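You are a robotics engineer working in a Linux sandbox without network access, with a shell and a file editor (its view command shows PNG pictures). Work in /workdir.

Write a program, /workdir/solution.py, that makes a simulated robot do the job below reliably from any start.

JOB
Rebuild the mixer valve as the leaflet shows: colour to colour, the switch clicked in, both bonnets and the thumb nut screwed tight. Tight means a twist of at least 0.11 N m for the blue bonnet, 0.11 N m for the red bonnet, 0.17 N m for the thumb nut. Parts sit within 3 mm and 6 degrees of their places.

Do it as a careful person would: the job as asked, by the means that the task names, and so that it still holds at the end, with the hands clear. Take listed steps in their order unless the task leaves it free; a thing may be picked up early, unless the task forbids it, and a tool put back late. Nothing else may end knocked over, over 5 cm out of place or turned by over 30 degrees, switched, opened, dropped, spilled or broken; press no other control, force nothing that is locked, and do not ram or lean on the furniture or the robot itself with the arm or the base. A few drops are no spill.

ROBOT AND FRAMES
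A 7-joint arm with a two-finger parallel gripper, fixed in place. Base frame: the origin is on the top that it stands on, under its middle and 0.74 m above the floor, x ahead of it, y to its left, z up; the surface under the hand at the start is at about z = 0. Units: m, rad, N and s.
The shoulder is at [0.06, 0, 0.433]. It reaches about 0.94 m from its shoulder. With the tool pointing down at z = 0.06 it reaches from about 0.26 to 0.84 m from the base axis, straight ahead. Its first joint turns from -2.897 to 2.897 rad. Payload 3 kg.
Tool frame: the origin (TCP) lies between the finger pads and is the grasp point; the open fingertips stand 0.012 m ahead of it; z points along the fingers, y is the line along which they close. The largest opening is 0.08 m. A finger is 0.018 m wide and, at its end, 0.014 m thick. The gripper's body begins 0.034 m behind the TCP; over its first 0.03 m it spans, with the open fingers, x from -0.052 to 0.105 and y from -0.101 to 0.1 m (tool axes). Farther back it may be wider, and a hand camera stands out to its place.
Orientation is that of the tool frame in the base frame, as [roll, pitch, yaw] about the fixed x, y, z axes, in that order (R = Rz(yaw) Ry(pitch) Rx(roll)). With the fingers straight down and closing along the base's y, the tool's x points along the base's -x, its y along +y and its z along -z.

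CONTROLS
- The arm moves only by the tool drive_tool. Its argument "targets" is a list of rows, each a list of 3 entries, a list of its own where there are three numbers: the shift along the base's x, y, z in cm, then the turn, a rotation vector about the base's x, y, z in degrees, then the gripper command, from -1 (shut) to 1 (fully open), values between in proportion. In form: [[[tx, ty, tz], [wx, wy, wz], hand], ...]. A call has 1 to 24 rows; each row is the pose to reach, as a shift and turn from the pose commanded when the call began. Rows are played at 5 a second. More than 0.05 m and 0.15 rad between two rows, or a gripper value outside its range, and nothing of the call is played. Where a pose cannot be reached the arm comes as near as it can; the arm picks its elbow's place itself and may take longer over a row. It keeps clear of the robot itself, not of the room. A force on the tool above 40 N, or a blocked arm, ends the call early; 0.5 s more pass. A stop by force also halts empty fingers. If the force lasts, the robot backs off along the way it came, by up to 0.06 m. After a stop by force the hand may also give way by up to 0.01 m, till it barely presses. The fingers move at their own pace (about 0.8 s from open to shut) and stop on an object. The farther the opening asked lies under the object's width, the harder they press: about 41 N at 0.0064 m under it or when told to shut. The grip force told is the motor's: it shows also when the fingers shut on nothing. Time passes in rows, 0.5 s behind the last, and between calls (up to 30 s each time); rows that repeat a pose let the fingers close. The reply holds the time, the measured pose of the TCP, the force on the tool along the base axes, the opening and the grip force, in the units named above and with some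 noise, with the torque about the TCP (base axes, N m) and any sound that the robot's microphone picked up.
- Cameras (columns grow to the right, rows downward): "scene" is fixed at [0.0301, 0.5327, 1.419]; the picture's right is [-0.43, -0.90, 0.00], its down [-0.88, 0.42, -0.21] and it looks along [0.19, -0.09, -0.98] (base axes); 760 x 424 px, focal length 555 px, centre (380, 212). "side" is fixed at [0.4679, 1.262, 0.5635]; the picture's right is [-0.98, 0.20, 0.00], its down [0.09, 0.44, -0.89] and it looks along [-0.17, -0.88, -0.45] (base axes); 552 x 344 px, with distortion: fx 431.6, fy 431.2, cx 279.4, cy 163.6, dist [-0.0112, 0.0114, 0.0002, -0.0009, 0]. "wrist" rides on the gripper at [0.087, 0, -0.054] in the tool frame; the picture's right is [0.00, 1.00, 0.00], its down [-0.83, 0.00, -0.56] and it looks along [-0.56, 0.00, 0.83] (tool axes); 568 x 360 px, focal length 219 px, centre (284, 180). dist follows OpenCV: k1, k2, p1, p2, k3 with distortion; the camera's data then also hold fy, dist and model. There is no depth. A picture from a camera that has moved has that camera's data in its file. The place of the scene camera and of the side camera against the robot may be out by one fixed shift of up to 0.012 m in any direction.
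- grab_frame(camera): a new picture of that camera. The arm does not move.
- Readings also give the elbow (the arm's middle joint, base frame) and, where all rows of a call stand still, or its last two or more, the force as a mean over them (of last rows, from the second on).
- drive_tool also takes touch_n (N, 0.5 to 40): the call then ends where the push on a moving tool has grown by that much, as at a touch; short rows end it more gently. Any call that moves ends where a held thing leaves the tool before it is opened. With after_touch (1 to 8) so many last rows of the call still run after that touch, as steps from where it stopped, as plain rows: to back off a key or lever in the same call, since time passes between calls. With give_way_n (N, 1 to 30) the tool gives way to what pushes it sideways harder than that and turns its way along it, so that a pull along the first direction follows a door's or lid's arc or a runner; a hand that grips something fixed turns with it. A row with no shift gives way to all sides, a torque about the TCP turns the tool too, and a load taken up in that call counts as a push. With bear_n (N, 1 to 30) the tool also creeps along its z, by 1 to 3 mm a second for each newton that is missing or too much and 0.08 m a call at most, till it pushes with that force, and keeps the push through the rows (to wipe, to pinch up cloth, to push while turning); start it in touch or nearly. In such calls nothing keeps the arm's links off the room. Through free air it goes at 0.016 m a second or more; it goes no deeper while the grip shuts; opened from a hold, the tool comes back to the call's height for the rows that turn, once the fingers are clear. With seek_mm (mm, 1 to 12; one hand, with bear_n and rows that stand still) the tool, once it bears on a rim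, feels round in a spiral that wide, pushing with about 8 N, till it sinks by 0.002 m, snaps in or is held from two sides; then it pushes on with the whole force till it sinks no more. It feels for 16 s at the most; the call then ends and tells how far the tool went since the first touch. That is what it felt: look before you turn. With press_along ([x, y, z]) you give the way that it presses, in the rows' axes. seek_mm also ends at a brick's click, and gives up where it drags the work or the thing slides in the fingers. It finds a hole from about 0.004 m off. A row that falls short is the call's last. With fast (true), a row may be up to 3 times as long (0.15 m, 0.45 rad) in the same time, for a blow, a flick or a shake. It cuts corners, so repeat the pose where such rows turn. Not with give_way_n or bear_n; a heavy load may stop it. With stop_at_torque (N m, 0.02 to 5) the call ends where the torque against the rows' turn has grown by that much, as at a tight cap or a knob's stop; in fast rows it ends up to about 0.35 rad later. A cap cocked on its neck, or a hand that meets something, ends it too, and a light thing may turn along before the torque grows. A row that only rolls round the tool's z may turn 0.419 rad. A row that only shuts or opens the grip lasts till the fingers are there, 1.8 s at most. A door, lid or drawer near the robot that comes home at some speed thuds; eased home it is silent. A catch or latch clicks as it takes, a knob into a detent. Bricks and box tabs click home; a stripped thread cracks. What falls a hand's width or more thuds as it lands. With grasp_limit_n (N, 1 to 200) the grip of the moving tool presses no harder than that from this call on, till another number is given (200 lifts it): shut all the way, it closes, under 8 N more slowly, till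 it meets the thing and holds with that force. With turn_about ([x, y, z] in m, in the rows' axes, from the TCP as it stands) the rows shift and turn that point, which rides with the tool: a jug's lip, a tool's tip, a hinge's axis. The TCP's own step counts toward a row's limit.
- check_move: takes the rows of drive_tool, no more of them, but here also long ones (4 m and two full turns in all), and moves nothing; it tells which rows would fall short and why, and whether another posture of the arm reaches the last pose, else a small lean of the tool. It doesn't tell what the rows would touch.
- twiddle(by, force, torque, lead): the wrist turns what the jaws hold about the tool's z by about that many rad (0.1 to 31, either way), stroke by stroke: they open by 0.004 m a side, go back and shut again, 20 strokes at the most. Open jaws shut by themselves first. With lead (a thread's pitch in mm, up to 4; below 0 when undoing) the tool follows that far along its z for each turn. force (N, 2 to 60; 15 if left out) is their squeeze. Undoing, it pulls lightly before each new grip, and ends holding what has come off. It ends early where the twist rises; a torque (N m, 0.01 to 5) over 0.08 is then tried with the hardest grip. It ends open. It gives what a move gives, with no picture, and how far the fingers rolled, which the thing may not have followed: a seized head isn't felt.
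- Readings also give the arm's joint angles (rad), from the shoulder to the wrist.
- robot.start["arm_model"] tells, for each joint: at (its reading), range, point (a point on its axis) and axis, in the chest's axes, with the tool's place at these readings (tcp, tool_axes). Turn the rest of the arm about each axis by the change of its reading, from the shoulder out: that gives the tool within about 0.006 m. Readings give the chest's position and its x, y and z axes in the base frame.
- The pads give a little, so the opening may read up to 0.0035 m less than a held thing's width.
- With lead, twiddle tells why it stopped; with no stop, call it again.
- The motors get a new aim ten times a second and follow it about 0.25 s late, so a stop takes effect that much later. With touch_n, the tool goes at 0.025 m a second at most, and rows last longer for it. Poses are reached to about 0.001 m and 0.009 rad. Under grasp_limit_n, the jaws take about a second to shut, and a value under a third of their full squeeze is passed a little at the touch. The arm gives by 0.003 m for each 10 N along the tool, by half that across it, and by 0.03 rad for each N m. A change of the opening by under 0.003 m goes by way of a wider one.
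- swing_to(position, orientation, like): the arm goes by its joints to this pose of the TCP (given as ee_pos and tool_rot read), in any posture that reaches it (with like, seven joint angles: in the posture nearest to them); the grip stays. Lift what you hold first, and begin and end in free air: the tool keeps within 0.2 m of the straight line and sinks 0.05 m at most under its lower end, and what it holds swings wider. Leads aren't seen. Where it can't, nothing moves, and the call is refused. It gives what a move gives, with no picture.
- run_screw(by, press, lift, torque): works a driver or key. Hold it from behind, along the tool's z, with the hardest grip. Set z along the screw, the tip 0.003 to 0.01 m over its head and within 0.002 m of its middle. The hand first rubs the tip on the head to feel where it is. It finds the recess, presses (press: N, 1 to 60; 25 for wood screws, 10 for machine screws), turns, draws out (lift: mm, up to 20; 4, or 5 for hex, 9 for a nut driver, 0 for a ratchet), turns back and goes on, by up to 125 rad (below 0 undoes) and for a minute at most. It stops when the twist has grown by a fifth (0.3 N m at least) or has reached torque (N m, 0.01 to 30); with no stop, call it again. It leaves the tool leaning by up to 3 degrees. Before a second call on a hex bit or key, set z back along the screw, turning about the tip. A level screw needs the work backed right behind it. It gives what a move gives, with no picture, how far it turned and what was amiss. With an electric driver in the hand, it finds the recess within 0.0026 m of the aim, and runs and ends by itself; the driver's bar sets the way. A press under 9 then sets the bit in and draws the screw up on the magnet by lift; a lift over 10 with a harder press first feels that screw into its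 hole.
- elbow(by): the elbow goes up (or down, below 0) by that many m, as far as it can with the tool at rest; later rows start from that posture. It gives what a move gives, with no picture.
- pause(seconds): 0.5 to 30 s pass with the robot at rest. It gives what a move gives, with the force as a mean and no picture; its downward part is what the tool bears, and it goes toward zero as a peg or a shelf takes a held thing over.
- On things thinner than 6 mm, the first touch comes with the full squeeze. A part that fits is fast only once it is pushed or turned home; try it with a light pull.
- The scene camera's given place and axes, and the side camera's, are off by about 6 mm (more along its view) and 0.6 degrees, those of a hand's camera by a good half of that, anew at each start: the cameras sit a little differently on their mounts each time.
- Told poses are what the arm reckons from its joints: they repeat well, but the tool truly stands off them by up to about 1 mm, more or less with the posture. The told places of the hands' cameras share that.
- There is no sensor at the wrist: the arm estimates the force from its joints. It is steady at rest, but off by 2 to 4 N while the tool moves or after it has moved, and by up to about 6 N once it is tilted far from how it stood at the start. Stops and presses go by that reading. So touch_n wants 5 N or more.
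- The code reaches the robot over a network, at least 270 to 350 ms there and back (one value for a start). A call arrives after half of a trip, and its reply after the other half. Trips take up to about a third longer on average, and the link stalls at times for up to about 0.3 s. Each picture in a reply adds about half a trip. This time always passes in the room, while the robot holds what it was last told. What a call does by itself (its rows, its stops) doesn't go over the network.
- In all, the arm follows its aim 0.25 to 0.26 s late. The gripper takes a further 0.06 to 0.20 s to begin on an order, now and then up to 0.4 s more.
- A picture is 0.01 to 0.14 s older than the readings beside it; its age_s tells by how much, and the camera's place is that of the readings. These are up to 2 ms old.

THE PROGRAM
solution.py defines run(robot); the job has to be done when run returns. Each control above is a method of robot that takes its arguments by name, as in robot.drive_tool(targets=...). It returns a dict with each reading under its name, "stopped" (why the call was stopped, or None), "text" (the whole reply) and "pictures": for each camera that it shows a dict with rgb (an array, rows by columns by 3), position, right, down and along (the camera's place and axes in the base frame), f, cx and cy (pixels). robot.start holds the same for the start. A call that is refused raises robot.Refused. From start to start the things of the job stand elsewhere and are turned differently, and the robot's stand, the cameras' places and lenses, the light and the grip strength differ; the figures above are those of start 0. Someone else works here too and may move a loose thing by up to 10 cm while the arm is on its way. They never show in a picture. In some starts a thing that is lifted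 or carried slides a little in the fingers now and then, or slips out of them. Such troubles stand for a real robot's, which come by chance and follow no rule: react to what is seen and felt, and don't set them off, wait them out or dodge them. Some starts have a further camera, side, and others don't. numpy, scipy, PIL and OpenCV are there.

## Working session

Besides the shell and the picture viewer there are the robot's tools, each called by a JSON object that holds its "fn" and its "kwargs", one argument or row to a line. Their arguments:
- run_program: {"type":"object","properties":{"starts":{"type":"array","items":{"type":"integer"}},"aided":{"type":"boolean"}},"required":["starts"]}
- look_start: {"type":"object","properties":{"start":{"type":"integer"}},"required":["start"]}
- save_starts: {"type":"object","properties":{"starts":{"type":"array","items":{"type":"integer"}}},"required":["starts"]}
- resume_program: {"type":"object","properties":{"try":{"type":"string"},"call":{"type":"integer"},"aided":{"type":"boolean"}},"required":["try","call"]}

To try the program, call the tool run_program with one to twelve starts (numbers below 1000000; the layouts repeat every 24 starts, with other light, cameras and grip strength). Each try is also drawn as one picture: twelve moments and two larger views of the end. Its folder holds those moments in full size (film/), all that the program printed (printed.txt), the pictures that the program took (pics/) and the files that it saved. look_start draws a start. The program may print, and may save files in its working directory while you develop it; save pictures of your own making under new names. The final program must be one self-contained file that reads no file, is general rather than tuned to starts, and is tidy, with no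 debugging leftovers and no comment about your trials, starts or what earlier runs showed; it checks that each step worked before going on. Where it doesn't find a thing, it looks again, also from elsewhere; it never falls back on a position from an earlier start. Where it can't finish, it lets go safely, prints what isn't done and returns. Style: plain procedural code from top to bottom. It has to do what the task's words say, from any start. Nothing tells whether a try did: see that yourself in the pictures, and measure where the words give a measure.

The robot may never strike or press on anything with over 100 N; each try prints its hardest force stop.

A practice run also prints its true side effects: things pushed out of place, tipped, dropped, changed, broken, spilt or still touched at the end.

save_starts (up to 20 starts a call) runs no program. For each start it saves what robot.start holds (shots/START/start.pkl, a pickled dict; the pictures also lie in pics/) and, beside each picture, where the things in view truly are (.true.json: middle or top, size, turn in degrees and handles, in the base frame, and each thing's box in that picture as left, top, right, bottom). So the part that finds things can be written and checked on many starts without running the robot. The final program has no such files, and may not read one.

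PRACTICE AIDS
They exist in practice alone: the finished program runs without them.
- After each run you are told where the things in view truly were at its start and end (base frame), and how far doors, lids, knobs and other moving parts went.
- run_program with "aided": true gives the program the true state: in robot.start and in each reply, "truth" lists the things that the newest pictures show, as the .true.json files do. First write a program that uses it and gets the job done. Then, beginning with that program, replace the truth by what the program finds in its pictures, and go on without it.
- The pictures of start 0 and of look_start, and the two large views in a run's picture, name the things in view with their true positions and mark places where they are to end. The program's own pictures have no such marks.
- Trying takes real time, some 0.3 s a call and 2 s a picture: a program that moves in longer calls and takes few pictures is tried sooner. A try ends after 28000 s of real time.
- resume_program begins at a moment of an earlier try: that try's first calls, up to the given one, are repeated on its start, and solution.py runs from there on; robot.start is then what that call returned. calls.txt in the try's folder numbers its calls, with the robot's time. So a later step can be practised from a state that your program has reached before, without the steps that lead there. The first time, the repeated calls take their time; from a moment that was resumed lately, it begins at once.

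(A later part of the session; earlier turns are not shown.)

```bash
cd /workdir; cat src/1_head.py src/2_arm.py
```

```text
"""Rebuild the mixer valve as its leaflet shows.

The hand camera finds the valve body, the leaflet and the loose parts by fitting their
known shapes to the edges in its pictures. Each part is then fetched, measured in the
fingers, fitted by touch and looked at again. Lengths are in mm, poses are 4 x 4 matrices.
"""
import itertools
import re
from types import SimpleNamespace

import cv2
import numpy as np
from scipy.optimize import least_squares
from scipy.sparse.csgraph import dijkstra
from scipy.spatial.distance import cdist
from scipy.spatial.transform import Rotation

W = SimpleNamespace()  # what is known about the robot and the bench
UP = np.array([0.0, 0.0, 1.0])


def dev(*what):  # DEV
    with open("dev.txt", "a") as f:  # DEV
        print("[%d %.0f]" % (getattr(W.robot, "n", 0), W.reply.get("time_s", 0)), *what, file=f)  # DEV


class Trouble(Exception):
    """A step did not work."""


class DeadEnd(Exception):
    """Trying again would not help."""


class NoWay(Trouble):
    """The arm can't get there; nothing has moved."""


# ---------------------------------------------------------------- poses

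def pose(x=0.0, y=0.0, z=0.0, yaw=0.0):
    c, s = np.cos(yaw), np.sin(yaw)
    return np.array([[c, -s, 0, x], [s, c, 0, y], [0, 0, 1, z], [0, 0, 0, 1.0]])


def motion(six):
    """The pose for a shift (first three numbers) and a rotation vector (last three)."""
    T = pose(*six[:3])
    T[:3, :3] = cv2.Rodrigues(np.array(six[3:], float))[0]
    return T


def inverse(T):
    return np.linalg.inv(T)


def carry(T, points):
    return np.asarray(points) @ T[:3, :3].T + T[:3, 3]


def shifted(T, shift):
    return pose(*shift) @ T


def yaw_of(T):
    return np.arctan2(T[1, 0], T[0, 0])


def turn_between(A, B):
    return Rotation.from_matrix(B[:3, :3] @ A[:3, :3].T).as_rotvec()


def apart(A, B):
    return np.linalg.norm(A[:3, 3] - B[:3, 3])


def unit(v):
    return v / np.linalg.norm(v, axis=-1, keepdims=True)


def hand_pose(point, yaw, lean=0.0):
    """Fingers down, the camera toward yaw; a lean above 0 lifts the camera's side."""
    return pose(*point, yaw) @ np.diag([1.0, -1, -1, 1]) @ motion([0, 0, 0, 0, lean, 0])


# ---------------------------------------------------------------- shapes

def rod(radius, z0, z1, bore=0.0, x=0.0, y=0.0):
    return ("rod", x, y, z0, z1, radius, bore)


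def box(x0, x1, y0, y1, z0, z1):
    return ("box", np.array([x0, y0, z0], float), np.array([x1, y1, z1], float))


def socket(x, y, half_x, half_y, height, wall=3.0):
    x0, x1, y0, y1 = x - half_x, x + half_x, y - half_y, y + half_y
    return [box(x0 - wall, x0, y0 - wall, y1 + wall, 0, height), box(x1, x1 + wall, y0 - wall, y1 + wall, 0, height),
            box(x0, x1, y0 - wall, y0, 0, height), box(x0, x1, y1, y1 + wall, 0, height)]


# The valve's frame lies on its top face at the foot of the stud, x toward the red side.
DECK = 90.0
RING = {"red": (19.5, 0.0), "blue": (-19.5, 0.0)}
NECK = {"red": (17.0, -58.0), "blue": (-17.0, -100.1)}
SWITCH_SOCKET = (-22.0, -48.0)
TILE_SOCKET = (0.0, -133.1)
VALVE_MARKS = ([rod(14.9, 0, 7.5, 6.65, *at) for at in RING.values()]
               + [rod(13.1, 0, 10.55, 10.0, *at) for at in NECK.values()]
               + [rod(19.3, -0.1, 0.05, 0, *at) for at in NECK.values()]
               + socket(*SWITCH_SOCKET, 6.45, 14.5, 6.5) + socket(*TILE_SOCKET, 22.5, 5.5, 7.7))
VALVE_BLOCK, VALVE_STUD = [box(-38, 38, -144, 22, -30, 0)], [rod(3, 0, 54)]
VALVE = VALVE_MARKS + VALVE_BLOCK + VALVE_STUD + [
    box(-30, 30, -30, 10, -DECK, -30), box(-60, 60, -48, 28, -DECK, 6 - DECK), rod(17, 25 - DECK, -30, 0, 0, -110)]

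# The leaflet's frame lies in the middle of its lower edge, z up the sheet, y into it.
LEAFLET_HALF, LEAFLET_HEIGHT, LEAFLET_LEAN = 215.0, 300.0, np.radians(30)
LEAFLET = [box(-LEAFLET_HALF, LEAFLET_HALF, 0, 3, 0, LEAFLET_HEIGHT)]

PLATE = [box(-187, 157, -122, 222, 68, 100), rod(135, 0, 68)]
COLUMN = [rod(78, 100, 430, 0, 60, 0), box(-95, 60, -95, 95, 100, 240), rod(35, 100, 1500, 0, -140, 172)]

SHAPES = {
    "switch": [box(-14, 14, -6, 6, 0, 22), box(-4, 4, -3.5, 3.5, 22, 23)],
    "sleeve": [rod(9.5, 0, 30, 6.7)],
    "piston": [rod(6, 0, 18)],
    "spring": [rod(5.8, 0, 18, 4.2)],
    "bonnet": [rod(16.3, 0, 8), rod(13.5, 8, 40)],
    "core": [rod(6, 0, 30)],
    "tube": [rod(8.4, 0, 32), rod(4.2, 32, 38)],
    "coil": [rod(15, 0, 32, 9)],
    "yoke": [box(-39, 39, -13, 13, 12, 17), box(-39, -36, -13, 13, 0, 12), box(36, 39, -13, 13, 0, 12),
             rod(5.2, 16.9, 17.05, 0, -19.5), rod(5.2, 16.9, 17.05, 0, 19.5), rod(3.4, 16.9, 17.05)],
    "nut": [rod(12.5, 4, 14, 3), rod(8, 0, 4)],
    "tile": [box(-22, 22, -5, 5, 0, 28)],
}

# For each part: how many there are, its look (red, blue, brightness, hollow top; see tint_of), the slack of
# those numbers, and how clearly its outline shows.
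LOOKS = {
    "switch": (1, (0.29, -0.12, -0.58, 0), (0.06, 0.1, 0.3, 1), 0.6),
    "sleeve": (2, (0.40, 0.02, -0.13, 1.65), (0.05, 0.04, 0.2, 0.4), 0.62),
    "piston": (2, (0.26, 0.09, 0.52, -0.13), (0.04, 0.04, 0.16, 0.08), 0.52),
    "spring": (2, (0.23, 0.11, 0.06, 0.33), (0.04, 0.04, 0.22, 0.2), 0.3),
    "red bonnet": (1, (1.24, 0.03, -0.34, -0.03), (0.2, 0.07, 0.25, 0.1), 0.68),
    "blue bonnet": (1, (-0.14, 0.63, -0.2, -0.03), (0.12, 0.12, 0.25, 0.1), 0.62),
    "core": (2, (0.14, 0.08, 0.02, -0.2), (0.06, 0.05, 0.3, 0.2), 0.5),
    "tube": (2, (0.42, -0.84, -0.44, -0.14), (0.08, 0.18, 0.3, 0.3), 0.6),
    "red coil": (1, (1.15, -0.02, -0.64, 1.55), (0.22, 0.07, 0.25, 0.4), 0.72),
    "blue coil": (1, (-0.11, 0.61, -0.54, 1.55), (0.12, 0.13, 0.25, 0.4), 0.68),
    "yoke": (1, (0.26, 0.13, 0.18, 0), (0.04, 0.04, 0.4, 1), 0.58),
    "nut": (1, (0.48, -0.79, -0.19, 0.8), (0.08, 0.2, 0.45, 0.45), 0.66),
    "tile": (1, (0.53, -0.08, -0.5, 0), (0.1, 0.08, 0.2, 1), 0.6),
}
# For each kind of part: the TCP's height over its foot when it is held for fitting, and its width there.
HOLDS = {"switch": (23.5, 12), "sleeve": (28, 19), "piston": (21, 12), "spring": (22, 12), "bonnet": (38, 27),
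         "core": (33, 12), "tube": (32, 17), "coil": (30, 30), "yoke": (16, 26), "nut": (15.5, 25), "tile": (25, 10)}
# Where the outline doesn't tell which end is up: a pale patch of the part and a dark one.
MARKS = {"switch": ([box(-2.5, 2.5, -2, 2, 23, 23)], [box(-12, -7, -4, 4, 22, 22), box(7, 12, -4, 4, 22, 22)]),
         "core": ([rod(6, 26.5, 28)], [rod(6, 0.5, 2)]),
         "tile": ([box(-16, 16, y, y, 15, 22) for y in (-5, 5)], [box(-16, 16, y, y, 6, 12) for y in (-5, 5)])}
EITHER_END_UP = ("sleeve", "piston", "spring", "red coil", "blue coil")
SLIGHT = ("piston", "spring", "core")  # small and grey, so the most easily mistaken
SURE = 22.0


def kind_of(name):
    return name.split()[-1]


def shape_of(name):
    return SHAPES[kind_of(name)]


def is_round(shape):
    return shape[0][0] == "rod"


def height_of(shape):
    return skin(shape, 1e4)[:, 2].max()


def lowest_of(shape, T):
    return carry(T, skin(shape, 3))[:, 2].min()


def stands(T):
    return T[2, 2] > 0.9


def lies(T):
    return abs(T[2, 2]) < 0.5


def turned_round(shape, T):
    """The pose of a lying shape with its ends changed over."""
    middle = carry(T, [0, 0, height_of(shape) / 2]) * [1, 1, 0]
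    return pose(*middle, np.pi) @ shifted(T, -middle)


def resting(shape, T):
    """The pose, turned like T, in which a shape rests on the bench over the origin."""
    hull = carry(T, skin(shape, 3))
    return shifted(T, -np.r_[(hull.min(0) + hull.max(0))[:2] / 2, hull[:, 2].min()])


def rests_of(shape):
    """The ways in which a shape may rest: upright, upside down, and on each kind of side."""
    rests = [np.eye(4), resting(shape, motion([0, 0, 0, 0, np.pi, 0]))]
    for axis in np.eye(3)[int(is_round(shape)):2]:
        lying = [resting(shape, motion([0, 0, 0, *axis * (np.pi / 2 + tilt)])) for tilt in (0, 0.085)]
        rests.append(min(lying, key=lambda T: carry(T, skin(shape, 3))[:, 2].mean()))
    return rests


def finger_shape(opening):
    g = opening / 2
    right = [(9, g, g + 14, -7, 12), (10, g + 4, g + 21, -20, -7), (11, g + 11, g + 27, -34, -20)]
    return ([box(-x, x, y0, y1, z0, z1) for x, y0, y1, z0, z1 in right]
            + [box(-x, x, -y1, -y0, z0, z1) for x, y0, y1, z0, z1 in right])


PALM = [box(-21, 21, -101, 101, -60, -34), box(-27, 27, -102, 102, -105, -60), box(-52, -27, -16, 16, -82, -44),
        box(72, 104, -15, 15, -80, -49), box(27, 72, -5, 5, -92, -68), box(-36, 36, -88, 100, -138, -105)]


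def distance_to(shape, P):
    """How far the points lie outside a shape (below 0: inside); bores count as filled."""
    best = np.full(len(P), np.inf)
    for solid in shape:
        if solid[0] == "box":
            d = np.maximum(solid[1] - P, P - solid[2])
        else:
            _, x, y, z0, z1, radius, _ = solid
            d = np.c_[np.hypot(P[:, 0] - x, P[:, 1] - y) - radius, np.maximum(z0 - P[:, 2], P[:, 2] - z1)]
        best = np.minimum(best, np.linalg.norm(np.maximum(d, 0), axis=1) + np.minimum(d.max(1), 0))
    return best


def skin(shape, step):
    """Points all over the outside of a shape."""
    points = []
    for solid in shape:
        if solid[0] == "box":
            axes = [np.linspace(a, b, int((b - a) / step) + 2) for a, b in zip(solid[1], solid[2])]
            grid = np.stack(np.meshgrid(*axes), -1).reshape(-1, 3)
            points.append(grid[((grid == solid[1]) | (grid == solid[2])).any(1)])
        else:
            _, x, y, z0, z1, radius, _ = solid
            a, z = np.meshgrid(np.linspace(0, 2 * np.pi, int(6.3 * radius / step) + 7)[1:],
                               np.linspace(z0, z1, int((z1 - z0) / step) + 2))
            points.append(np.c_[x + radius * np.cos(a.ravel()), y + radius * np.sin(a.ravel()), z.ravel()])
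    return np.vstack(points)


def hidden_by(shape, P, eye, skip=0.12):
    """Which points have a solid of the shape between them and the eye."""
    D = eye - P
    D[np.abs(D) < 1e-9] = 1e-9
    hidden = np.zeros(len(P), bool)
    for solid in shape:
        if solid[0] == "box":
            a, b = (solid[1] + skip - P) / D, (solid[2] - skip - P) / D
            hidden |= np.maximum(np.minimum(a, b).max(1), 0) < np.minimum(np.maximum(a, b).min(1), 1)
            continue
        _, x, y, z0, z1, radius, bore = solid
        if z1 - z0 < 2 * skip:
            continue
        a, b = (z0 + skip - P[:, 2]) / D[:, 2], (z1 - skip - P[:, 2]) / D[:, 2]
        px, py = P[:, 0] - x, P[:, 1] - y
        dd = D[:, 0] ** 2 + D[:, 1] ** 2
        middle = -(px * D[:, 0] + py * D[:, 1]) / dd
        miss = px ** 2 + py ** 2 - middle ** 2 * dd
        outer = np.sqrt(np.maximum((radius - skip) ** 2 - miss, 0) / dd)
        inner = np.sqrt(np.maximum((bore + skip) ** 2 * (bore > 0) - miss, 0) / dd)
        enter = np.maximum(np.maximum(np.minimum(a, b), middle - outer), 0)
        leave = np.minimum(np.minimum(np.maximum(a, b), middle + outer), 1)
        hidden |= (enter < leave) & ((enter < middle - inner) | (leave > middle + inner))
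    return hidden


def edges_of(shape, eye, step):
    """Points on the rims, corners and flanks of a shape as seen from the eye, with their tangents."""
    points, tangents, lines = [], [], []
    for solid in shape:
        if solid[0] == "box":
            corners = [np.where(k, solid[2], solid[1]) for k in itertools.product((0, 1), repeat=3)]
            lines += [(corners[i], corners[i | k]) for i in range(8) for k in (1, 2, 4) if not i & k]
            continue
        _, x, y, z0, z1, radius, bore = solid
        for r, z in itertools.product((radius, bore), (z0, z1) if z1 - z0 > 0.5 else (z1,)):
            a = np.linspace(0, 2 * np.pi, int(6.3 * r / step), endpoint=False)
            points.append(np.c_[x + r * np.cos(a), y + r * np.sin(a), z + 0 * a])
            tangents.append(np.c_[-np.sin(a), np.cos(a), 0 * a])
        reach = np.hypot(eye[0] - x, eye[1] - y)
        if reach > radius:
            for a in np.arctan2(eye[1] - y, eye[0] - x) + np.arccos(radius / reach) * np.array([-1, 1]):
                foot = np.array([x + radius * np.cos(a), y + radius * np.sin(a), z0])
                lines.append((foot, foot + UP * (z1 - z0)))
    for a, b in lines:
        count = int(np.linalg.norm(b - a) / step) - 1
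        if count > 1:
            points.append(a + (b - a) * (np.arange(count)[:, None] + 1) / (count + 1))
            tangents.append(np.tile(unit(b - a), (count, 1)))
    return np.vstack(points), np.vstack(tangents)


# ---------------------------------------------------------------- the arm's model

def learn_arm(start):
    model, chest = start["arm_model"], np.array(start["chest position"])
    W.joint_zero = np.array(model["at"])
    W.joint_range = np.array(model["range"]) + [0.06, -0.06]
    W.joint_range[3, 0] = 0.52  # the elbow never straightens fully
    W.joint_points = (np.array(model["point"]) + chest) * 1000
    W.joint_axes = unit(np.array(model["axis"]))
    W.tool_zero = pose(*(np.array(model["tcp"]) + chest) * 1000)
    W.tool_zero[:3, :3] = Rotation.from_matrix(np.array(model["tool_axes"]).T).as_matrix()
    W.shoulder = W.joint_points[0]


def forward(Q):
    """Tool poses, joint places and joint axes for rows of joint angles."""
    R, t = np.tile(np.eye(3), (len(Q), 1, 1)), np.zeros((len(Q), 3))
    points, axes = [], []
    for j, (point, axis) in enumerate(zip(W.joint_points, W.joint_axes)):
        points.append(R @ point + t)
        axes.append(R @ axis)
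        K, a = np.cross(np.eye(3), axis), (Q[:, j] - W.joint_zero[j])[:, None, None]
        R = R @ (np.eye(3) + np.sin(a) * K + (1 - np.cos(a)) * (K @ K))
        t = points[-1] - R @ point
    T = np.tile(np.eye(4), (len(Q), 1, 1))
    T[:, :3, :3], T[:, :3, 3] = R, t
    return T @ W.tool_zero, np.stack(points, 1), np.stack(axes, 1)


def bearing(point):
    return np.arctan2(point[..., 1] - W.shoulder[1], point[..., 0] - W.shoulder[0])


def span(point):
    return np.hypot(point[..., 1] - W.shoulder[1], point[..., 0] - W.shoulder[0])


def postures(T, seed=None, style=(0.0, 0.0)):
    """Joint angles for tool poses, and which of the poses they reach.

    Without a seed, the style says how far the elbow is swivelled aside and the forearm turned over (-1 to 1).
    """
    T, style = np.array(T), np.broadcast_to(style, (len(T), 2))
    aside = style @ [[1.5, 0, -0.8, 0, 0.9, 0, 0], [0, 0, 0, 0, 2.2, 0, 0]]
    if seed is None:
        Q = aside + [0, 0.5, 0, 2.1, 0, 0.6, 0]
        Q[:, 0] += bearing(T[:, :3, 3])
        Q[:, 1] += 0.8 * np.abs(style[:, 0])
        roll = inverse(forward(Q)[0]) @ T
        Q[:, 6] = (np.arctan2(roll[:, 1, 0] - roll[:, 0, 1], roll[:, 0, 0] + roll[:, 1, 1]) + 3.93) % (2 * np.pi) - 3.93
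    else:
        Q = np.broadcast_to(seed, (len(T), 7)).copy()
    for step in range(45 if seed is None else 20):
        now, points, axes = forward(Q)
        turn = Rotation.from_matrix(T[:, :3, :3] @ now[:, :3, :3].transpose(0, 2, 1)).as_rotvec()
        error = np.c_[(T - now)[:, :3, 3] / 200, turn]
        J = np.concatenate([np.cross(axes, now[:, None, :3, 3] - points) / 200, axes], 2)
        back = J @ np.linalg.inv(J.transpose(0, 2, 1) @ J + 4e-4 * np.eye(6))
        ease = (aside - Q) * [0, 0, 0.5, 0, 0.05, 0, 0] * (seed is None and step < 35)
        change = ease + np.einsum("nij,nj->ni", back, error - np.einsum("nij,ni->nj", J, ease))
        change *= np.minimum(1, 0.4 / (np.abs(change).max(1, keepdims=True) + 1e-9))
        Q = np.clip(Q + change, *W.joint_range.T)
    return Q, (np.linalg.norm(error, axis=1) < 0.004) & (np.abs(Q[:, 2]) < 1.0)


def hand_points(opening):
    points = [skin(finger_shape(opening), 7), skin(PALM, 11)]
    if W.held is not None:
        points.append(carry(W.grip, skin(W.held.shape, 7)))
    return np.vstack(points)


def room_round(cloud, things, radii=0.0, enough=30.0):
    """For each row of points, or of balls with those radii, its least distance from the things."""
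    flat = cloud.reshape(-1, 3).astype(np.float32)
    radii = np.broadcast_to(radii, cloud.shape[:2]).ravel()
    low, room = flat[:, 2] - radii, np.full(len(flat), enough)
    for thing in things:
        lo, hi = bounds(thing)
        near = np.flatnonzero(low < hi[2] + enough)
        for k in (0, 1):
            near = near[np.abs(flat[near, k] - (lo[k] + hi[k]) / 2) - radii[near] < (hi[k] - lo[k]) / 2 + enough]
        if len(near):
            gap = distance_to(thing.shape, carry(inverse(thing.pose), flat[near])) - radii[near] - thing.berth
            room[near] = np.minimum(room[near], gap)
    return room.reshape(cloud.shape[:2]).min(1)


def clouds(T, points):
    return points @ T[:, :3, :3].transpose(0, 2, 1) + T[:, None, :3, 3]


def clearance(T, Q, points, things, enough=30.0):
    """For each pose, the least room between the hand or wrist and the bench, the stand or the things."""
    T = np.array(T)
    _, joints, axes = forward(Q)
    wrist, elbow, across = joints[:, 5], joints[:, 3], axes[:, 5]
    balls = [(T[:, :3, 3] - T[:, :3, 2] * back, 46) for back in (145, 180, 220)]
    balls += [(wrist + across * side, 62) for side in (-35, 30, 90)]
    balls += [(wrist + (elbow - wrist) * k + across * side, 62) for k, side in ((0.2, 80), (0.2, 0), (0.4, 55), (0.4, 0), (0.7, 0))]
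    cloud = np.concatenate([clouds(T, points), np.stack([centre for centre, _ in balls], 1)], 1)
    radii = np.r_[np.zeros(len(points)), [radius for _, radius in balls]]
    return np.minimum((cloud[..., 2] - radii).min(1) + 4, room_round(cloud, W.stand + things, radii, enough))


def bounds(thing):
    corners = carry(thing.pose, thing.hull)
    return corners.min(0), corners.max(0)


def middle_of(thing):
    return carry(thing.pose, thing.hull.mean(0))


def make_thing(name, shape, T, berth=0.0, **more):
    """Something in the room; the hand gives it a further berth of so many mm."""
    return SimpleNamespace(name=name, shape=shape, pose=T, berth=berth, hull=skin(shape, 1e4 if berth else 6), **more)


def all_things(but=None):
    return [t for t in W.fixtures + W.fitted + W.loose if t is not but and t is not W.held]


# ---------------------------------------------------------------- moving

CARRY = 50.0  # a carried part's foot stays this far over the bench, above any other part


def read_pose(reply):
    T = pose(*np.array(reply["ee_pos"]) * 1000)
    T[:3, :3] = Rotation.from_euler("xyz", reply["tool_rot"]).as_matrix()
    return T


def note(reply):
    """Take over the readings of a reply; tells why the call was stopped, if it was."""
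    W.tool = W.aim = shifted(read_pose(reply), W.bias)
    W.joints = np.array(reply["joint angles"])
    W.width = reply["grip_width"] * 1000
    W.force = np.array(reply["contact_force"])
    W.reply = reply
    if "heard" in reply["text"] or reply["stopped"]:  # DEV
        dev("    !", reply.get("heard"), (reply["stopped"] or "")[:60])  # DEV
    for sound in re.findall("snap|pop", str(reply.get("heard"))):
        W.clicked = sound == "snap"
    if W.held is not None and (W.width < 1.5 or "left the tool" in reply["text"]):
        part, W.held = W.held, None
        part.pose = W.tool @ W.grip
        W.lost.append(part)
        dev("  slip at", carry(inverse(W.valve.pose), part.pose[:3, 3]), "after %.1f s" % (reply["time_s"] - W.taken_at))
        raise Trouble(f"the {part.name} slipped out of the fingers")
    return reply["stopped"]


def line(start, goal, step):
    """Poses on the straight way to a goal, at most step mm apart."""
    shift, turn = (goal - start)[:3, 3], turn_between(start, goal)
    count = int(max(np.linalg.norm(shift) / step, np.linalg.norm(turn) / 0.125)) + 1
    path = np.array([motion(np.r_[0, 0, 0, turn * k / count]) @ start for k in range(1, count + 1)])
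    path[:, :3, 3] = np.linspace(start[:3, 3], goal[:3, 3], count + 1)[1:]
    return list(path)


def follow(path, **more):
    """Drive the tool through poses, one a row; tells why it stopped short, if it did."""
    for poses in (path[k:k + 24] for k in range(0, len(path), 24)):
        rows = [[list((T - W.aim)[:3, 3] / 10), list(np.degrees(turn_between(W.aim, T))), W.opening / 40 - 1] for T in poses]
        if stopped := note(W.robot.drive_tool(targets=rows, **more)):
            return stopped
        if "bear_n" not in more:
            W.aim = poses[-1]
    return None


def move(goal, step=15.0, rest=0, **more):
    return follow(line(W.aim, goal, step) + [goal] * rest, **more)


def set_fingers(opening):
    W.opening = float(np.clip(opening, 0, 80))
    return move(W.aim)


def swing_is_clear(a, b, points, things, margin):
    count = int(np.abs((b - a) * [1, 1, 0.5, 0.8, 0.4, 0.4, 0.2]).sum() * 30) + 4
    Q = a + (b - a) * np.linspace(0, 1, count)[:, None]
    T = forward(Q)[0]
    path = T[:, :3, 3]
    off_line = np.linalg.norm(path - np.linspace(path[0], path[-1], count), axis=1)
    if off_line.max() > 150 or path[:, 2].min() < min(path[0, 2], path[-1, 2]) - 35:
        return False
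    room = clearance(T, Q, points, things)
    from_ends = np.abs(Q - a).max(1), np.abs(Q - b).max(1)
    needed = np.minimum(room[0] + 25 * from_ends[0], room[-1] + 25 * from_ends[1]) - 2
    return bool((room >= np.minimum(needed, margin)).all())


def stopovers(goal, points, things):
    """Postures in free air through which the arm may go to a goal, and what each costs: those above the
    direct way, then random ones round it."""
    shares, heights = np.array(list(itertools.product((0, 0.25, 0.5, 0.75, 1), (150, 200, 260, 350)))).T
    Q = W.joints + np.outer(shares, goal - W.joints)
    T = forward(Q)[0]
    out = np.clip(span(T[:, :3, 3]), 150 + heights * 0.5, 820 - heights * 0.3)
    T[:, :2, 3] = W.shoulder[:2] + unit(T[:, :2, 3] - W.shoulder[:2]) * out[:, None]
    T[:, 2, 3] = np.maximum(T[:, 2, 3], heights)
    chance = np.random.default_rng(len(W.failed))
    strays = W.joints + np.outer(chance.uniform(-0.4, 1.4, 200).clip(0, 1), goal - W.joints)
    strays += chance.normal([0, -0.2, 0, -0.2, 0, 0, 0], 0.4, (200, 7)) * chance.uniform(0.2, 1.2, (200, 1))
    Q = np.vstack([postures(T, Q)[0], strays.clip(*W.joint_range.T)])
    T = forward(Q)[0]
    usable = (T[:, 2, 2] < -0.3) & (T[:, 2, 3] < 500) & (clearance(T, Q, points, things) > 18)
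    return Q[usable], np.where(np.arange(len(Q)) < len(shares), 1.0, 2.5)[usable]


def plan_swings(goal):
    """Joint angles to pass on the way to a posture, with room all along."""
    points, things = hand_points(max(W.opening, W.width)), all_things()
    if swing_is_clear(W.joints, goal, points, things, 18):
        return [goal]
    vias, tolls = stopovers(goal, points, things)
    nodes, clear = np.vstack([goal, vias, W.joints]), set()
    cost = cdist(nodes, nodes) + np.r_[1, tolls, 1]
    for _ in range(300):
        onward, route = dijkstra(cost, indices=0, return_predecessors=True)[1], [len(nodes) - 1]
        while route[-1] > 0:
            route.append(onward[route[-1]])
        if route[-1] < 0:
            break
        for i, j in itertools.pairwise(route):
            if (i, j) not in clear and not swing_is_clear(nodes[i], nodes[j], points, things, 18):
                cost[i, j] = cost[j, i] = np.inf
                break
            clear.add((i, j))
        else:
            return list(nodes[route[1:]])
    raise NoWay("no clear way for the arm")


def travel(goal, joints):
    """Swing the arm round everything to a pose in free air."""
    legs = plan_swings(joints)
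    for q in legs:
        T = goal if q is legs[-1] else forward(q[None])[0][0]
        try:
            stopped = note(W.robot.swing_to(position=list((T[:3, 3] - W.bias) / 1000), like=list(q),
                                            orientation=list(Rotation.from_matrix(T[:3, :3]).as_euler("xyz"))))
        except W.robot.Refused as refusal:
            raise NoWay(f"the arm can't swing there: {refusal}")
        if stopped:
            raise Trouble(f"the arm stopped on its way: {stopped}")


def low_way(start, joints, goal, goal_joints):
    """Poses that take the held part from start to goal no higher than it must go to clear everything, or None."""
    count = int(max(apart(start, goal) / 20, np.abs(goal_joints - joints).max() / 0.11)) + 2
    Q = np.linspace(joints, goal_joints, count)
    T = forward(Q)[0]
    T[:, :3, 3] += np.linspace((start - T[0])[:3, 3], (goal - T[-1])[:3, 3], count)
    points, things = hand_points(W.width), all_things()
    ends = clearance([start, goal], Q[[0, -1]], points, things)
    needed = np.minimum(14, np.minimum(ends[0] + 3 * np.arange(count), ends[1] + 3 * np.arange(count)[::-1]) - 1)
    T[1:-1, 2, 3] += CARRY - clouds(T[1:-1] @ W.grip, W.held.hull)[..., 2].min(1)
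    for _ in range(30):
        z = T[:, 2, 3]
        T[:, 2, 3] = np.minimum(np.maximum.accumulate(z), np.maximum.accumulate(z[::-1])[::-1])
        Q, reached = postures(T, Q)
        blocked = clearance(T, Q, points, things) < needed
        if not blocked.any():
            break
        T[blocked, 2, 3] += 10
    z = np.pad(T[:, 2, 3], 1, "edge")
    T[:, 2, 3] = np.max([z[:-2], z[1:-1], z[2:]], 0)
    Q, reached = postures(T, Q)
    if reached.all() and np.abs(Q[:, 4]).max() < 1.8 and (clearance(T, Q, points, things) >= needed - 2).all():
        return [start, *T, goal]
    return None


def carry_to(goal, joints):
    """Lift the held part and take it to a pose in free air, low and gently so that a fall would be a small one."""
    start = shifted(W.aim, W.way_out)
    corners = low_way(start, postures([start], W.joints)[0][0], goal, joints)
    dev("  carry", corners and np.array(corners)[:, 2, 3].round())
    path = line(W.aim, start, 15)
    for T in corners or []:
        if apart(path[-1], T) > 6 or np.linalg.norm(turn_between(path[-1], T)) > 0.04 or T is goal:
            path += line(path[-1], T, 26)
    W.way_out = np.zeros(3)
    if stopped := follow(path):
        raise Trouble(f"the arm stopped on its way: {stopped}")
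    dev("  carried", (W.tool - goal)[:3, 3], W.joints - joints)
    if corners is None or apart(W.tool, goal) > 4 or np.linalg.norm(turn_between(W.tool, goal)) > 0.04:
        travel(goal, joints)
```

```bash
cd /workdir; cat src/3_see.py src/4_room.py
```

```text
# ---------------------------------------------------------------- pictures

MOUNT = np.array([[0, -0.8269, -0.5623, 86.6], [1, 0, 0, 0], [0, -0.5623, 0.8269, -53.6], [0, 0, 0, 1]])
LEVER = 100.0  # turns enter the fits in hundredths of a radian, which moves things about as much as 1 mm


def edge_map(rgb, grain):
    """For each pixel the doubled angle of the edge there, as a vector of length 0 (no edge) to 1 (a clear one)."""
    gx, gy = (cv2.Sobel(rgb, -1, *axis) / 8 for axis in ((1, 0), (0, 1)))
    energy = (gx * gx + gy * gy).sum(2) + (2.5 * grain) ** 2 + (0.09 * rgb.mean(2)) ** 2
    return cv2.GaussianBlur(np.dstack([(gx * gx - gy * gy).sum(2), 2 * (gx * gy).sum(2)]) / energy[..., None], (0, 0), 0.6)


def make_view(picture, on_hand=True):
    told = pose(*np.array(picture["position"]) * 1000)
    told[:3, :3] = Rotation.from_matrix(np.c_[picture["right"], picture["down"], picture["along"]]).as_matrix()
    rgb = cv2.GaussianBlur(np.asarray(picture["rgb"], np.float32), (0, 0), 0.5)
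    grain = np.median(np.linalg.norm(rgb[:, 2:] - rgb[:, :-2], axis=2)) / 2
    return SimpleNamespace(rgb=rgb, edges=edge_map(rgb, grain), unknown=np.ones_like(rgb[..., 0]), grain=grain, on_hand=on_hand,
                           told=told, tool=told @ inverse(MOUNT), width=W.width,
                           f=picture["f"], centre=np.array([picture["cx"], picture["cy"]]) - 0.5)


def look():
    """Take a picture with the hand camera, whose told place is the steadiest measure of the tool's."""
    reply = W.robot.grab_frame(camera="wrist")
    W.view = make_view(reply["pictures"]["wrist"])
    W.tool = W.aim = W.view.tool
    W.bias = 0.6 * W.bias + 0.4 * (W.tool - read_pose(W.reply))[:3, 3]
    W.view.read = read_pose(W.reply)  # DEV
    if hasattr(W.robot, "saw"):  # DEV
        W.robot.saw(W, reply)  # DEV
    return W.view


def camera_of(view):
    return view.told @ W.mount_error if view.on_hand else view.told


def project(view, points, frame=np.eye(4)):
    """Pixels of points that are given in some frame."""
    q = carry(inverse(camera_of(view)) @ frame, points)
    return q[..., :2] / np.maximum(q[..., 2:], 1.0) * view.f + view.centre


def on_level(view, pixels, z):
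    camera = camera_of(view)
    pixels = np.atleast_2d(pixels)
    rays = np.c_[(pixels - view.centre) / view.f, np.ones(len(pixels))] @ camera[:3, :3].T
    return camera[:3, 3] + rays * (z - camera[2, 3]) / np.minimum(rays[:, 2:], -1e-3)


def in_picture(view, pixels, border=3):
    height, width = view.rgb.shape[:2]
    return (pixels >= border).all(-1) & (pixels < np.array([width, height]) - border - 1).all(-1)


def sample(image, pixels, how=cv2.INTER_LINEAR):
    """Image values at a two-dimensional array of pixels; 0 outside."""
    pixels = np.ascontiguousarray(pixels, np.float32)
    return np.concatenate([cv2.remap(image, pixels[i:i + 30000], None, how) for i in range(0, len(pixels), 30000)])


def out_of_sight(view, points, things):
    """Which points of the room are behind the fingers or behind one of the things."""
    eye = camera_of(view)[:3, 3]
    hidden = ~in_picture(view, project(view, points))
    screens = [(thing.shape, thing.pose, 0.12) for thing in things if overlaps(thing, points, eye)]
    for shape, T, skip in screens + [(finger_shape(view.width), view.tool, -0.5)] * view.on_hand:
        back = inverse(T)
        hidden |= hidden_by(shape, carry(back, points), carry(back, eye), skip)
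    return hidden


def overlaps(thing, points, eye):
    """Whether a thing may stand between the eye and the points."""
    lo, hi = bounds(thing)
    share = np.clip((hi[2] - points[:, 2]) / (eye[2] - points[:, 2]), 0, 1)[:, None]
    swept = np.vstack([points, points + (eye - points) * share])
    return bool((swept > lo).any(0).all() and (swept < hi).any(0).all())


def colours(view):
    """Maps from 0 to 1 of how red, blue, pale and bench-green each pixel is."""
    r, g, b = (view.rgb[..., k] for k in range(3))
    top = view.rgb.max(2) + 12
    pale = np.clip((view.rgb.min(2) / top - 0.5) * 6, 0, 1) * np.clip((r / (g + 1) - 0.85) * 10, 0, 1)
    return SimpleNamespace(red=np.clip((r - g) / top * 5 - 1.2, 0, 1), blue=np.clip(((b - r) * 0.5 + (b - g)) / top * 4 - 0.8, 0, 1),
                           pale=pale * np.clip(top / np.percentile(top, 98) * 4 - 1.2, 0, 1),
                           green=np.clip((g - r) / top * 8, 0, 1) * (g > b * 0.9))


# ---------------------------------------------------------------- fitting shapes to edges

def seen_edges(view, shape, T, things, step, screens=()):
    """The edge points of a shape at a pose that a view shows, and the directions across them in the picture."""
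    eye = carry(inverse(T), camera_of(view)[:3, 3])
    points, tangents = edges_of(shape, eye, step)
    keep = ~hidden_by(list(shape) + list(screens), points, eye)
    keep[keep] = ~out_of_sight(view, carry(T, points[keep]), things)
    points, tangents = points[keep], tangents[keep]
    along = unit(project(view, points + tangents * 0.1, T) - project(view, points, T) + 1e-9)
    return points, along[:, ::-1] * [-1, 1]


def contrast_across(view, pixels, normals, reach):
    """Offsets across the edges, and the change of colour at each offset."""
    offsets = np.arange(-reach - 1, reach + 1.01, 0.25)
    line = pixels[:, None] + normals[:, None] * offsets[:, None]
    aside = (normals[:, ::-1] * [-0.8, 0.8])[:, None]
    profile = sum(sample(view.rgb, line + k * aside, cv2.INTER_CUBIC) for k in (-1, 0, 1)) / 3
    return offsets[2:-2], np.linalg.norm(profile[:, 4:] - profile[:, :-4], axis=2)


def find_edges(view, pixels, normals, reach):
    """The nearest clear edge across each pixel, and how sure it is (0 to 1)."""
    offsets, change = contrast_across(view, pixels, normals, reach)
    peaks = change[:, 1:-1] * ((change[:, 1:-1] >= change[:, 2:]) & (change[:, 1:-1] > change[:, :-2]))
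    sure = peaks ** 2 / (peaks ** 2 + (4 * view.grain) ** 2)
    best = (sure * peaks ** 0.3 * np.exp(-0.5 * (offsets[1:-1] / reach) ** 2)).argmax(1)
    rows = np.arange(len(pixels))
    a, b, c = (change[rows, best + k] for k in range(3))
    found = offsets[best + 1] + 0.125 * np.clip((a - c) / np.minimum(a - 2 * b + c, -1e-6), -1, 1)
    return pixels + normals * found[:, None], sure[rows, best]


def fit(views, shape, place, spread, things, reaches=(3, 2, 1.3, 1), step=1.5, screens=(), first=None):
    """Adjust numbers, each about 0 within its spread, till place(numbers, view) lays the shape on the edges.

    Returns the numbers and the share of the shape's outline that the pictures bear out.
    """
    x = np.zeros(len(spread)) if first is None else np.array(first, float)
    prior, match = np.diag(0.6 / np.square(spread)), 0.0
    for reach in reaches:
        found = []
        for view in views:
            points, normals = seen_edges(view, shape, place(x, view), things, step, screens)
            if len(points) > 5:
                found.append((view, points, normals, *find_edges(view, project(view, points, place(x, view)), normals, reach)))
        if not found:
            return x, 0.0

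        def misfit(y):
            return np.concatenate([((project(v, p, place(y, v)) - e) * n).sum(1) for v, p, n, e, _ in found])

        sure = np.concatenate([f[4] for f in found])
        error = misfit(x)
        J = np.stack([(misfit(x + 0.01 * e) - error) / 0.01 for e in np.eye(len(x))], 1)
        for _ in range(3):
            weight = sure / (1 + (error / (0.35 * reach)) ** 2)
            change = -np.linalg.solve(J.T @ (J * weight[:, None]) + prior, J.T @ (weight * error) + prior @ x)
            x, error = x + change, error + J @ change
        match = float(np.mean(sure * np.exp(-0.5 * (error / 0.6) ** 2)))
    return x, match


def nudge(x, which):
    """The small motion whose numbers (0 to 2 shifts, 3 to 5 turns) are those named in which."""
    six = np.zeros(6)
    six[list(which)] = x
    return motion(six / [1, 1, 1, LEVER, LEVER, LEVER])


# ---------------------------------------------------------------- finding the valve and the leaflet

def spot_valve(view, around, half):
    """The best place for the body's four coloured rings in a picture, and a score from 0 to 1."""
    cell = 2.0
    ticks = np.arange(-half, half, cell)
    grid = np.stack(np.meshgrid(ticks + around[0], ticks + around[1], [DECK + 3]), -1)[:, :, 0]
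    pixels, tint = project(view, grid), colours(view)
    r = np.hypot(*np.mgrid[-11:12, -11:12]) * cell
    maps = {}
    for colour, (part, inner, outer) in itertools.product(("red", "blue"), (("ring", 8, 14), ("neck", 14, 19))):
        band, core = (r >= inner) & (r <= outer), r < inner - 3
        maps[colour, part] = cv2.filter2D(sample(getattr(tint, colour), pixels), -1, band / band.sum() - 0.3 * core / core.sum())
    pale = cv2.blur(sample(tint.pale, pixels), (5, 5))
    ring = maps["red", "ring"]
    rows, columns = np.nonzero((ring > 0.15) & (ring > cv2.dilate(ring, np.ones((7, 7))) - 0.15))
    if not len(rows):
        return np.eye(4), 0.0
    yaws = np.radians(np.arange(0, 360, 1.5))
    c, s = np.cos(yaws), np.sin(yaws)

    def at(image, x, y):
        dx, dy = (x - RING["red"][0]) / cell, y / cell
        return np.maximum(sample(image, np.stack([columns[:, None] + c * dx - s * dy, rows[:, None] + s * dx + c * dy], -1)), 0)

    score = np.mean([at(pale, x, y) for x, y in ((20, -100), (20, -115), (0, -27), (25, -27), (-22, -73))], 0) + 0.05
    for colour in RING:
        score = score * at(maps[colour, "ring"], *RING[colour]) * at(maps[colour, "neck"], *NECK[colour])
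    i, k = np.unravel_index(score.argmax(), score.shape)
    return pose(*grid[rows[i], columns[i], :2], DECK, yaws[k]) @ pose(-RING["red"][0]), float(score.max() ** 0.2)


def leaflet_pose(x, y, yaw):
    return pose(x, y, 0, yaw) @ motion([0, 0, 0, -LEAFLET_LEAN, 0, 0])


def spot_leaflet(views):
    """The place at which the leaflet's rim is palest against what lies round it."""
    across, up = np.linspace(-1, 1, 9) * (LEAFLET_HALF - 20), np.linspace(20, LEAFLET_HEIGHT - 20, 6)
    rim = np.array([(x, 0, z) for x in across for z in (0, LEAFLET_HEIGHT)] + [(k * LEAFLET_HALF, 0, z) for k in (-1, 1) for z in up])
    outward = np.array([(0, 0, k) for _ in across for k in (-1, 1)] + [(k, 0, 0) for k in (-1, 1) for _ in up])
    pales = [cv2.blur(colours(view).pale, (3, 3)) for view in views]
    best, score = np.r_[W.valve.pose[:2, 3], yaw_of(W.valve.pose)], 0.0
    for half, cell, half_turn, turn in ((420, 24, 1.0, 0.1), (36, 8, 0.15, 0.03), (10, 2.5, 0.04, 0.01)):
        ticks = np.arange(-half, half + 1, cell)
        shifts = np.stack(np.meshgrid(ticks + best[0], ticks + best[1], [0]), -1).reshape(-1, 1, 3)
        found = []
        for yaw in best[2] + np.arange(-half_turn, half_turn + 1e-6, turn):
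            inside, outside = (carry(leaflet_pose(0, 0, yaw), rim + k * outward * cell * 1.2) + shifts for k in (-1, 1))
            total = 0
            for view, pale in zip(views, pales):
                a, b = project(view, inside), project(view, outside)
                total = total + ((sample(pale, a) - sample(pale, b)) * in_picture(view, a) * in_picture(view, b)).mean(1)
            found.append((total.max() / len(views), *shifts[total.argmax(), 0, :2], yaw))
        score, *best = max(found)
    return leaflet_pose(*best), score


def aim(point, yaw, lean, distance, ray=(0.0, -0.15)):
    """The tool pose from which the hand camera has a point at that distance, along a ray of its picture."""
    T = hand_pose((0, 0, 0), yaw, lean)
    return shifted(T, point - carry(T @ MOUNT, unit(np.r_[ray, 1]) * distance))


def look_from(choices):
    """Take a picture from the first of the poses that the arm can get to."""
    Q, reached = postures(choices)
    free = clearance(choices, Q, hand_points(W.opening), all_things()) > 15
    for T, q in zip(np.array(choices)[reached & free], Q[reached & free]):
        try:
            travel(T, q)
        except NoWay:
            continue
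        return look()
    raise NoWay("no place to look from")


def place_leaflet(views):
    T, score = spot_leaflet(views)
    if score < 0.06:
        return False
    behind = carry(inverse(W.valve.pose) @ T, skin(LEAFLET, 1e4))[:, 1].max() + 30
    W.leaflet = make_thing("leaflet", LEAFLET, T, 6)
    W.fixtures = [W.valve, W.leaflet, make_thing("wall", [box(-900, 900, behind, behind + 300, -90, 900)], W.valve.pose, 5)]
    return True


def bench_tint(view):
    logs = np.log(view.rgb[colours(view).green > 0.7] + 4)
    return np.median(logs[:, [0, 2]] - logs[:, 1:2], 0)


def look_down_on_valve():
    """A picture from above that shows the body where it is thought to be, or None; glare may spoil any one picture."""
    middle, facing = carry(W.valve.pose, [0, -60, 0]), yaw_of(W.valve.pose) - np.pi / 2
    for ray in ((0, -0.45), (0.4, -0.25), (-0.4, -0.25)):
        view = look_from([aim(middle, facing + turn, 0.1, 330, ray) for turn in (0, 0.5, -0.5, 1, -1)])
        T, score = spot_valve(view, middle, 160)
        if score > 0.3:
            W.valve.pose, W.bench_tint = T, bench_tint(view)
            return view
    return None


def find_valve():
    """Find the body and the leaflet roughly, in the start's pictures or else by looking round from high up."""
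    views = [make_view(picture, name == "wrist") for name, picture in W.robot.start["pictures"].items()]
    for heading in (0.0, 0.8, -0.8, 1.6, -1.6, 0.0):
        T, score = max((spot_valve(view, (400, 0), 750) for view in views), key=lambda found: found[1])
        if score > 0.25:
            W.valve = make_thing("valve", VALVE, T)
            W.fixtures = [W.valve]
            place_leaflet(views)
            if (view := look_down_on_valve()) and place_leaflet([view, views[0]]):
                return view
        above = W.shoulder * [1, 1, 0] + carry(pose(yaw=heading), [420, 0, 400])
        views = [look_from([hand_pose(above, heading + np.pi, 0.4)]),
                 make_view(W.robot.grab_frame(camera="scene")["pictures"]["scene"], False)]
    raise DeadEnd("the valve body and its leaflet are not to be seen")


def measure_valve():
    """Look at the body from all round, to learn its exact place and how the hand camera truly sits."""
    views = [find_valve()]
    middle = carry(W.valve.pose, [0, -60, 0])
    for turn, lean, distance, ray in ((-1.6, 0, 185, (0.3, -0.2)), (-1.2, 0.5, 190, (-0.25, -0.1)), (0, 0, 180, (-0.3, -0.2)),
                                      (1.5, 0, 175, (0, -0.1)), (2.1, 0.45, 200, (0.2, 0)), (3.0, 0, 185, (0.1, -0.3))):
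        yaw = bearing(middle) + np.pi + turn
        views.append(look_from([aim(middle, yaw, lean * k, distance + more, ray) for k, more in ((1, 0), (1, 30), (0.5, 50), (0, 90))]))
    calibrate(views[1:])
    return views


def calibrate(views):
    """Settle the body's pose and the camera's mounting together, on pictures from different sides."""
    def place(x, view):
        camera = camera_of(view)
        return camera @ inverse(nudge(x[4:], range(6))) @ inverse(camera) @ W.valve.pose @ nudge(x[:4], (0, 1, 2, 5))

    marks = np.array([(*at, 3) for at in (*RING.values(), *NECK.values())])
    spotted = [project(view, marks, spot_valve(view, carry(W.valve.pose, [0, -60, 0]), 130)[0]) for view in views]
    spread = np.array([10, 10, 1, 5, 3, 3, 5, 0.5, 0.5, 0.5])
    first = least_squares(lambda x: np.r_[np.ravel([project(v, marks, place(x, v)) for v in views]) - np.ravel(spotted), x / spread],
                          np.zeros(10), loss="soft_l1").x
    x, match = fit(views, VALVE_MARKS + VALVE_BLOCK, place, spread, [], (3, 2, 1.5, 1, 1), 2.0, VALVE_STUD, first)
    W.valve.pose = W.valve.pose @ nudge(x[:4], (0, 1, 2, 5))
    W.mount_error = W.mount_error @ nudge(x[4:], range(6))
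    dev("valve", W.valve.pose[:3, 3].round(2), np.degrees(yaw_of(W.valve.pose)).round(2), first[4:].round(2), x[4:].round(2), match)
    if match < 0.25:
        raise Trouble("the valve body does not fit its pictures")
```

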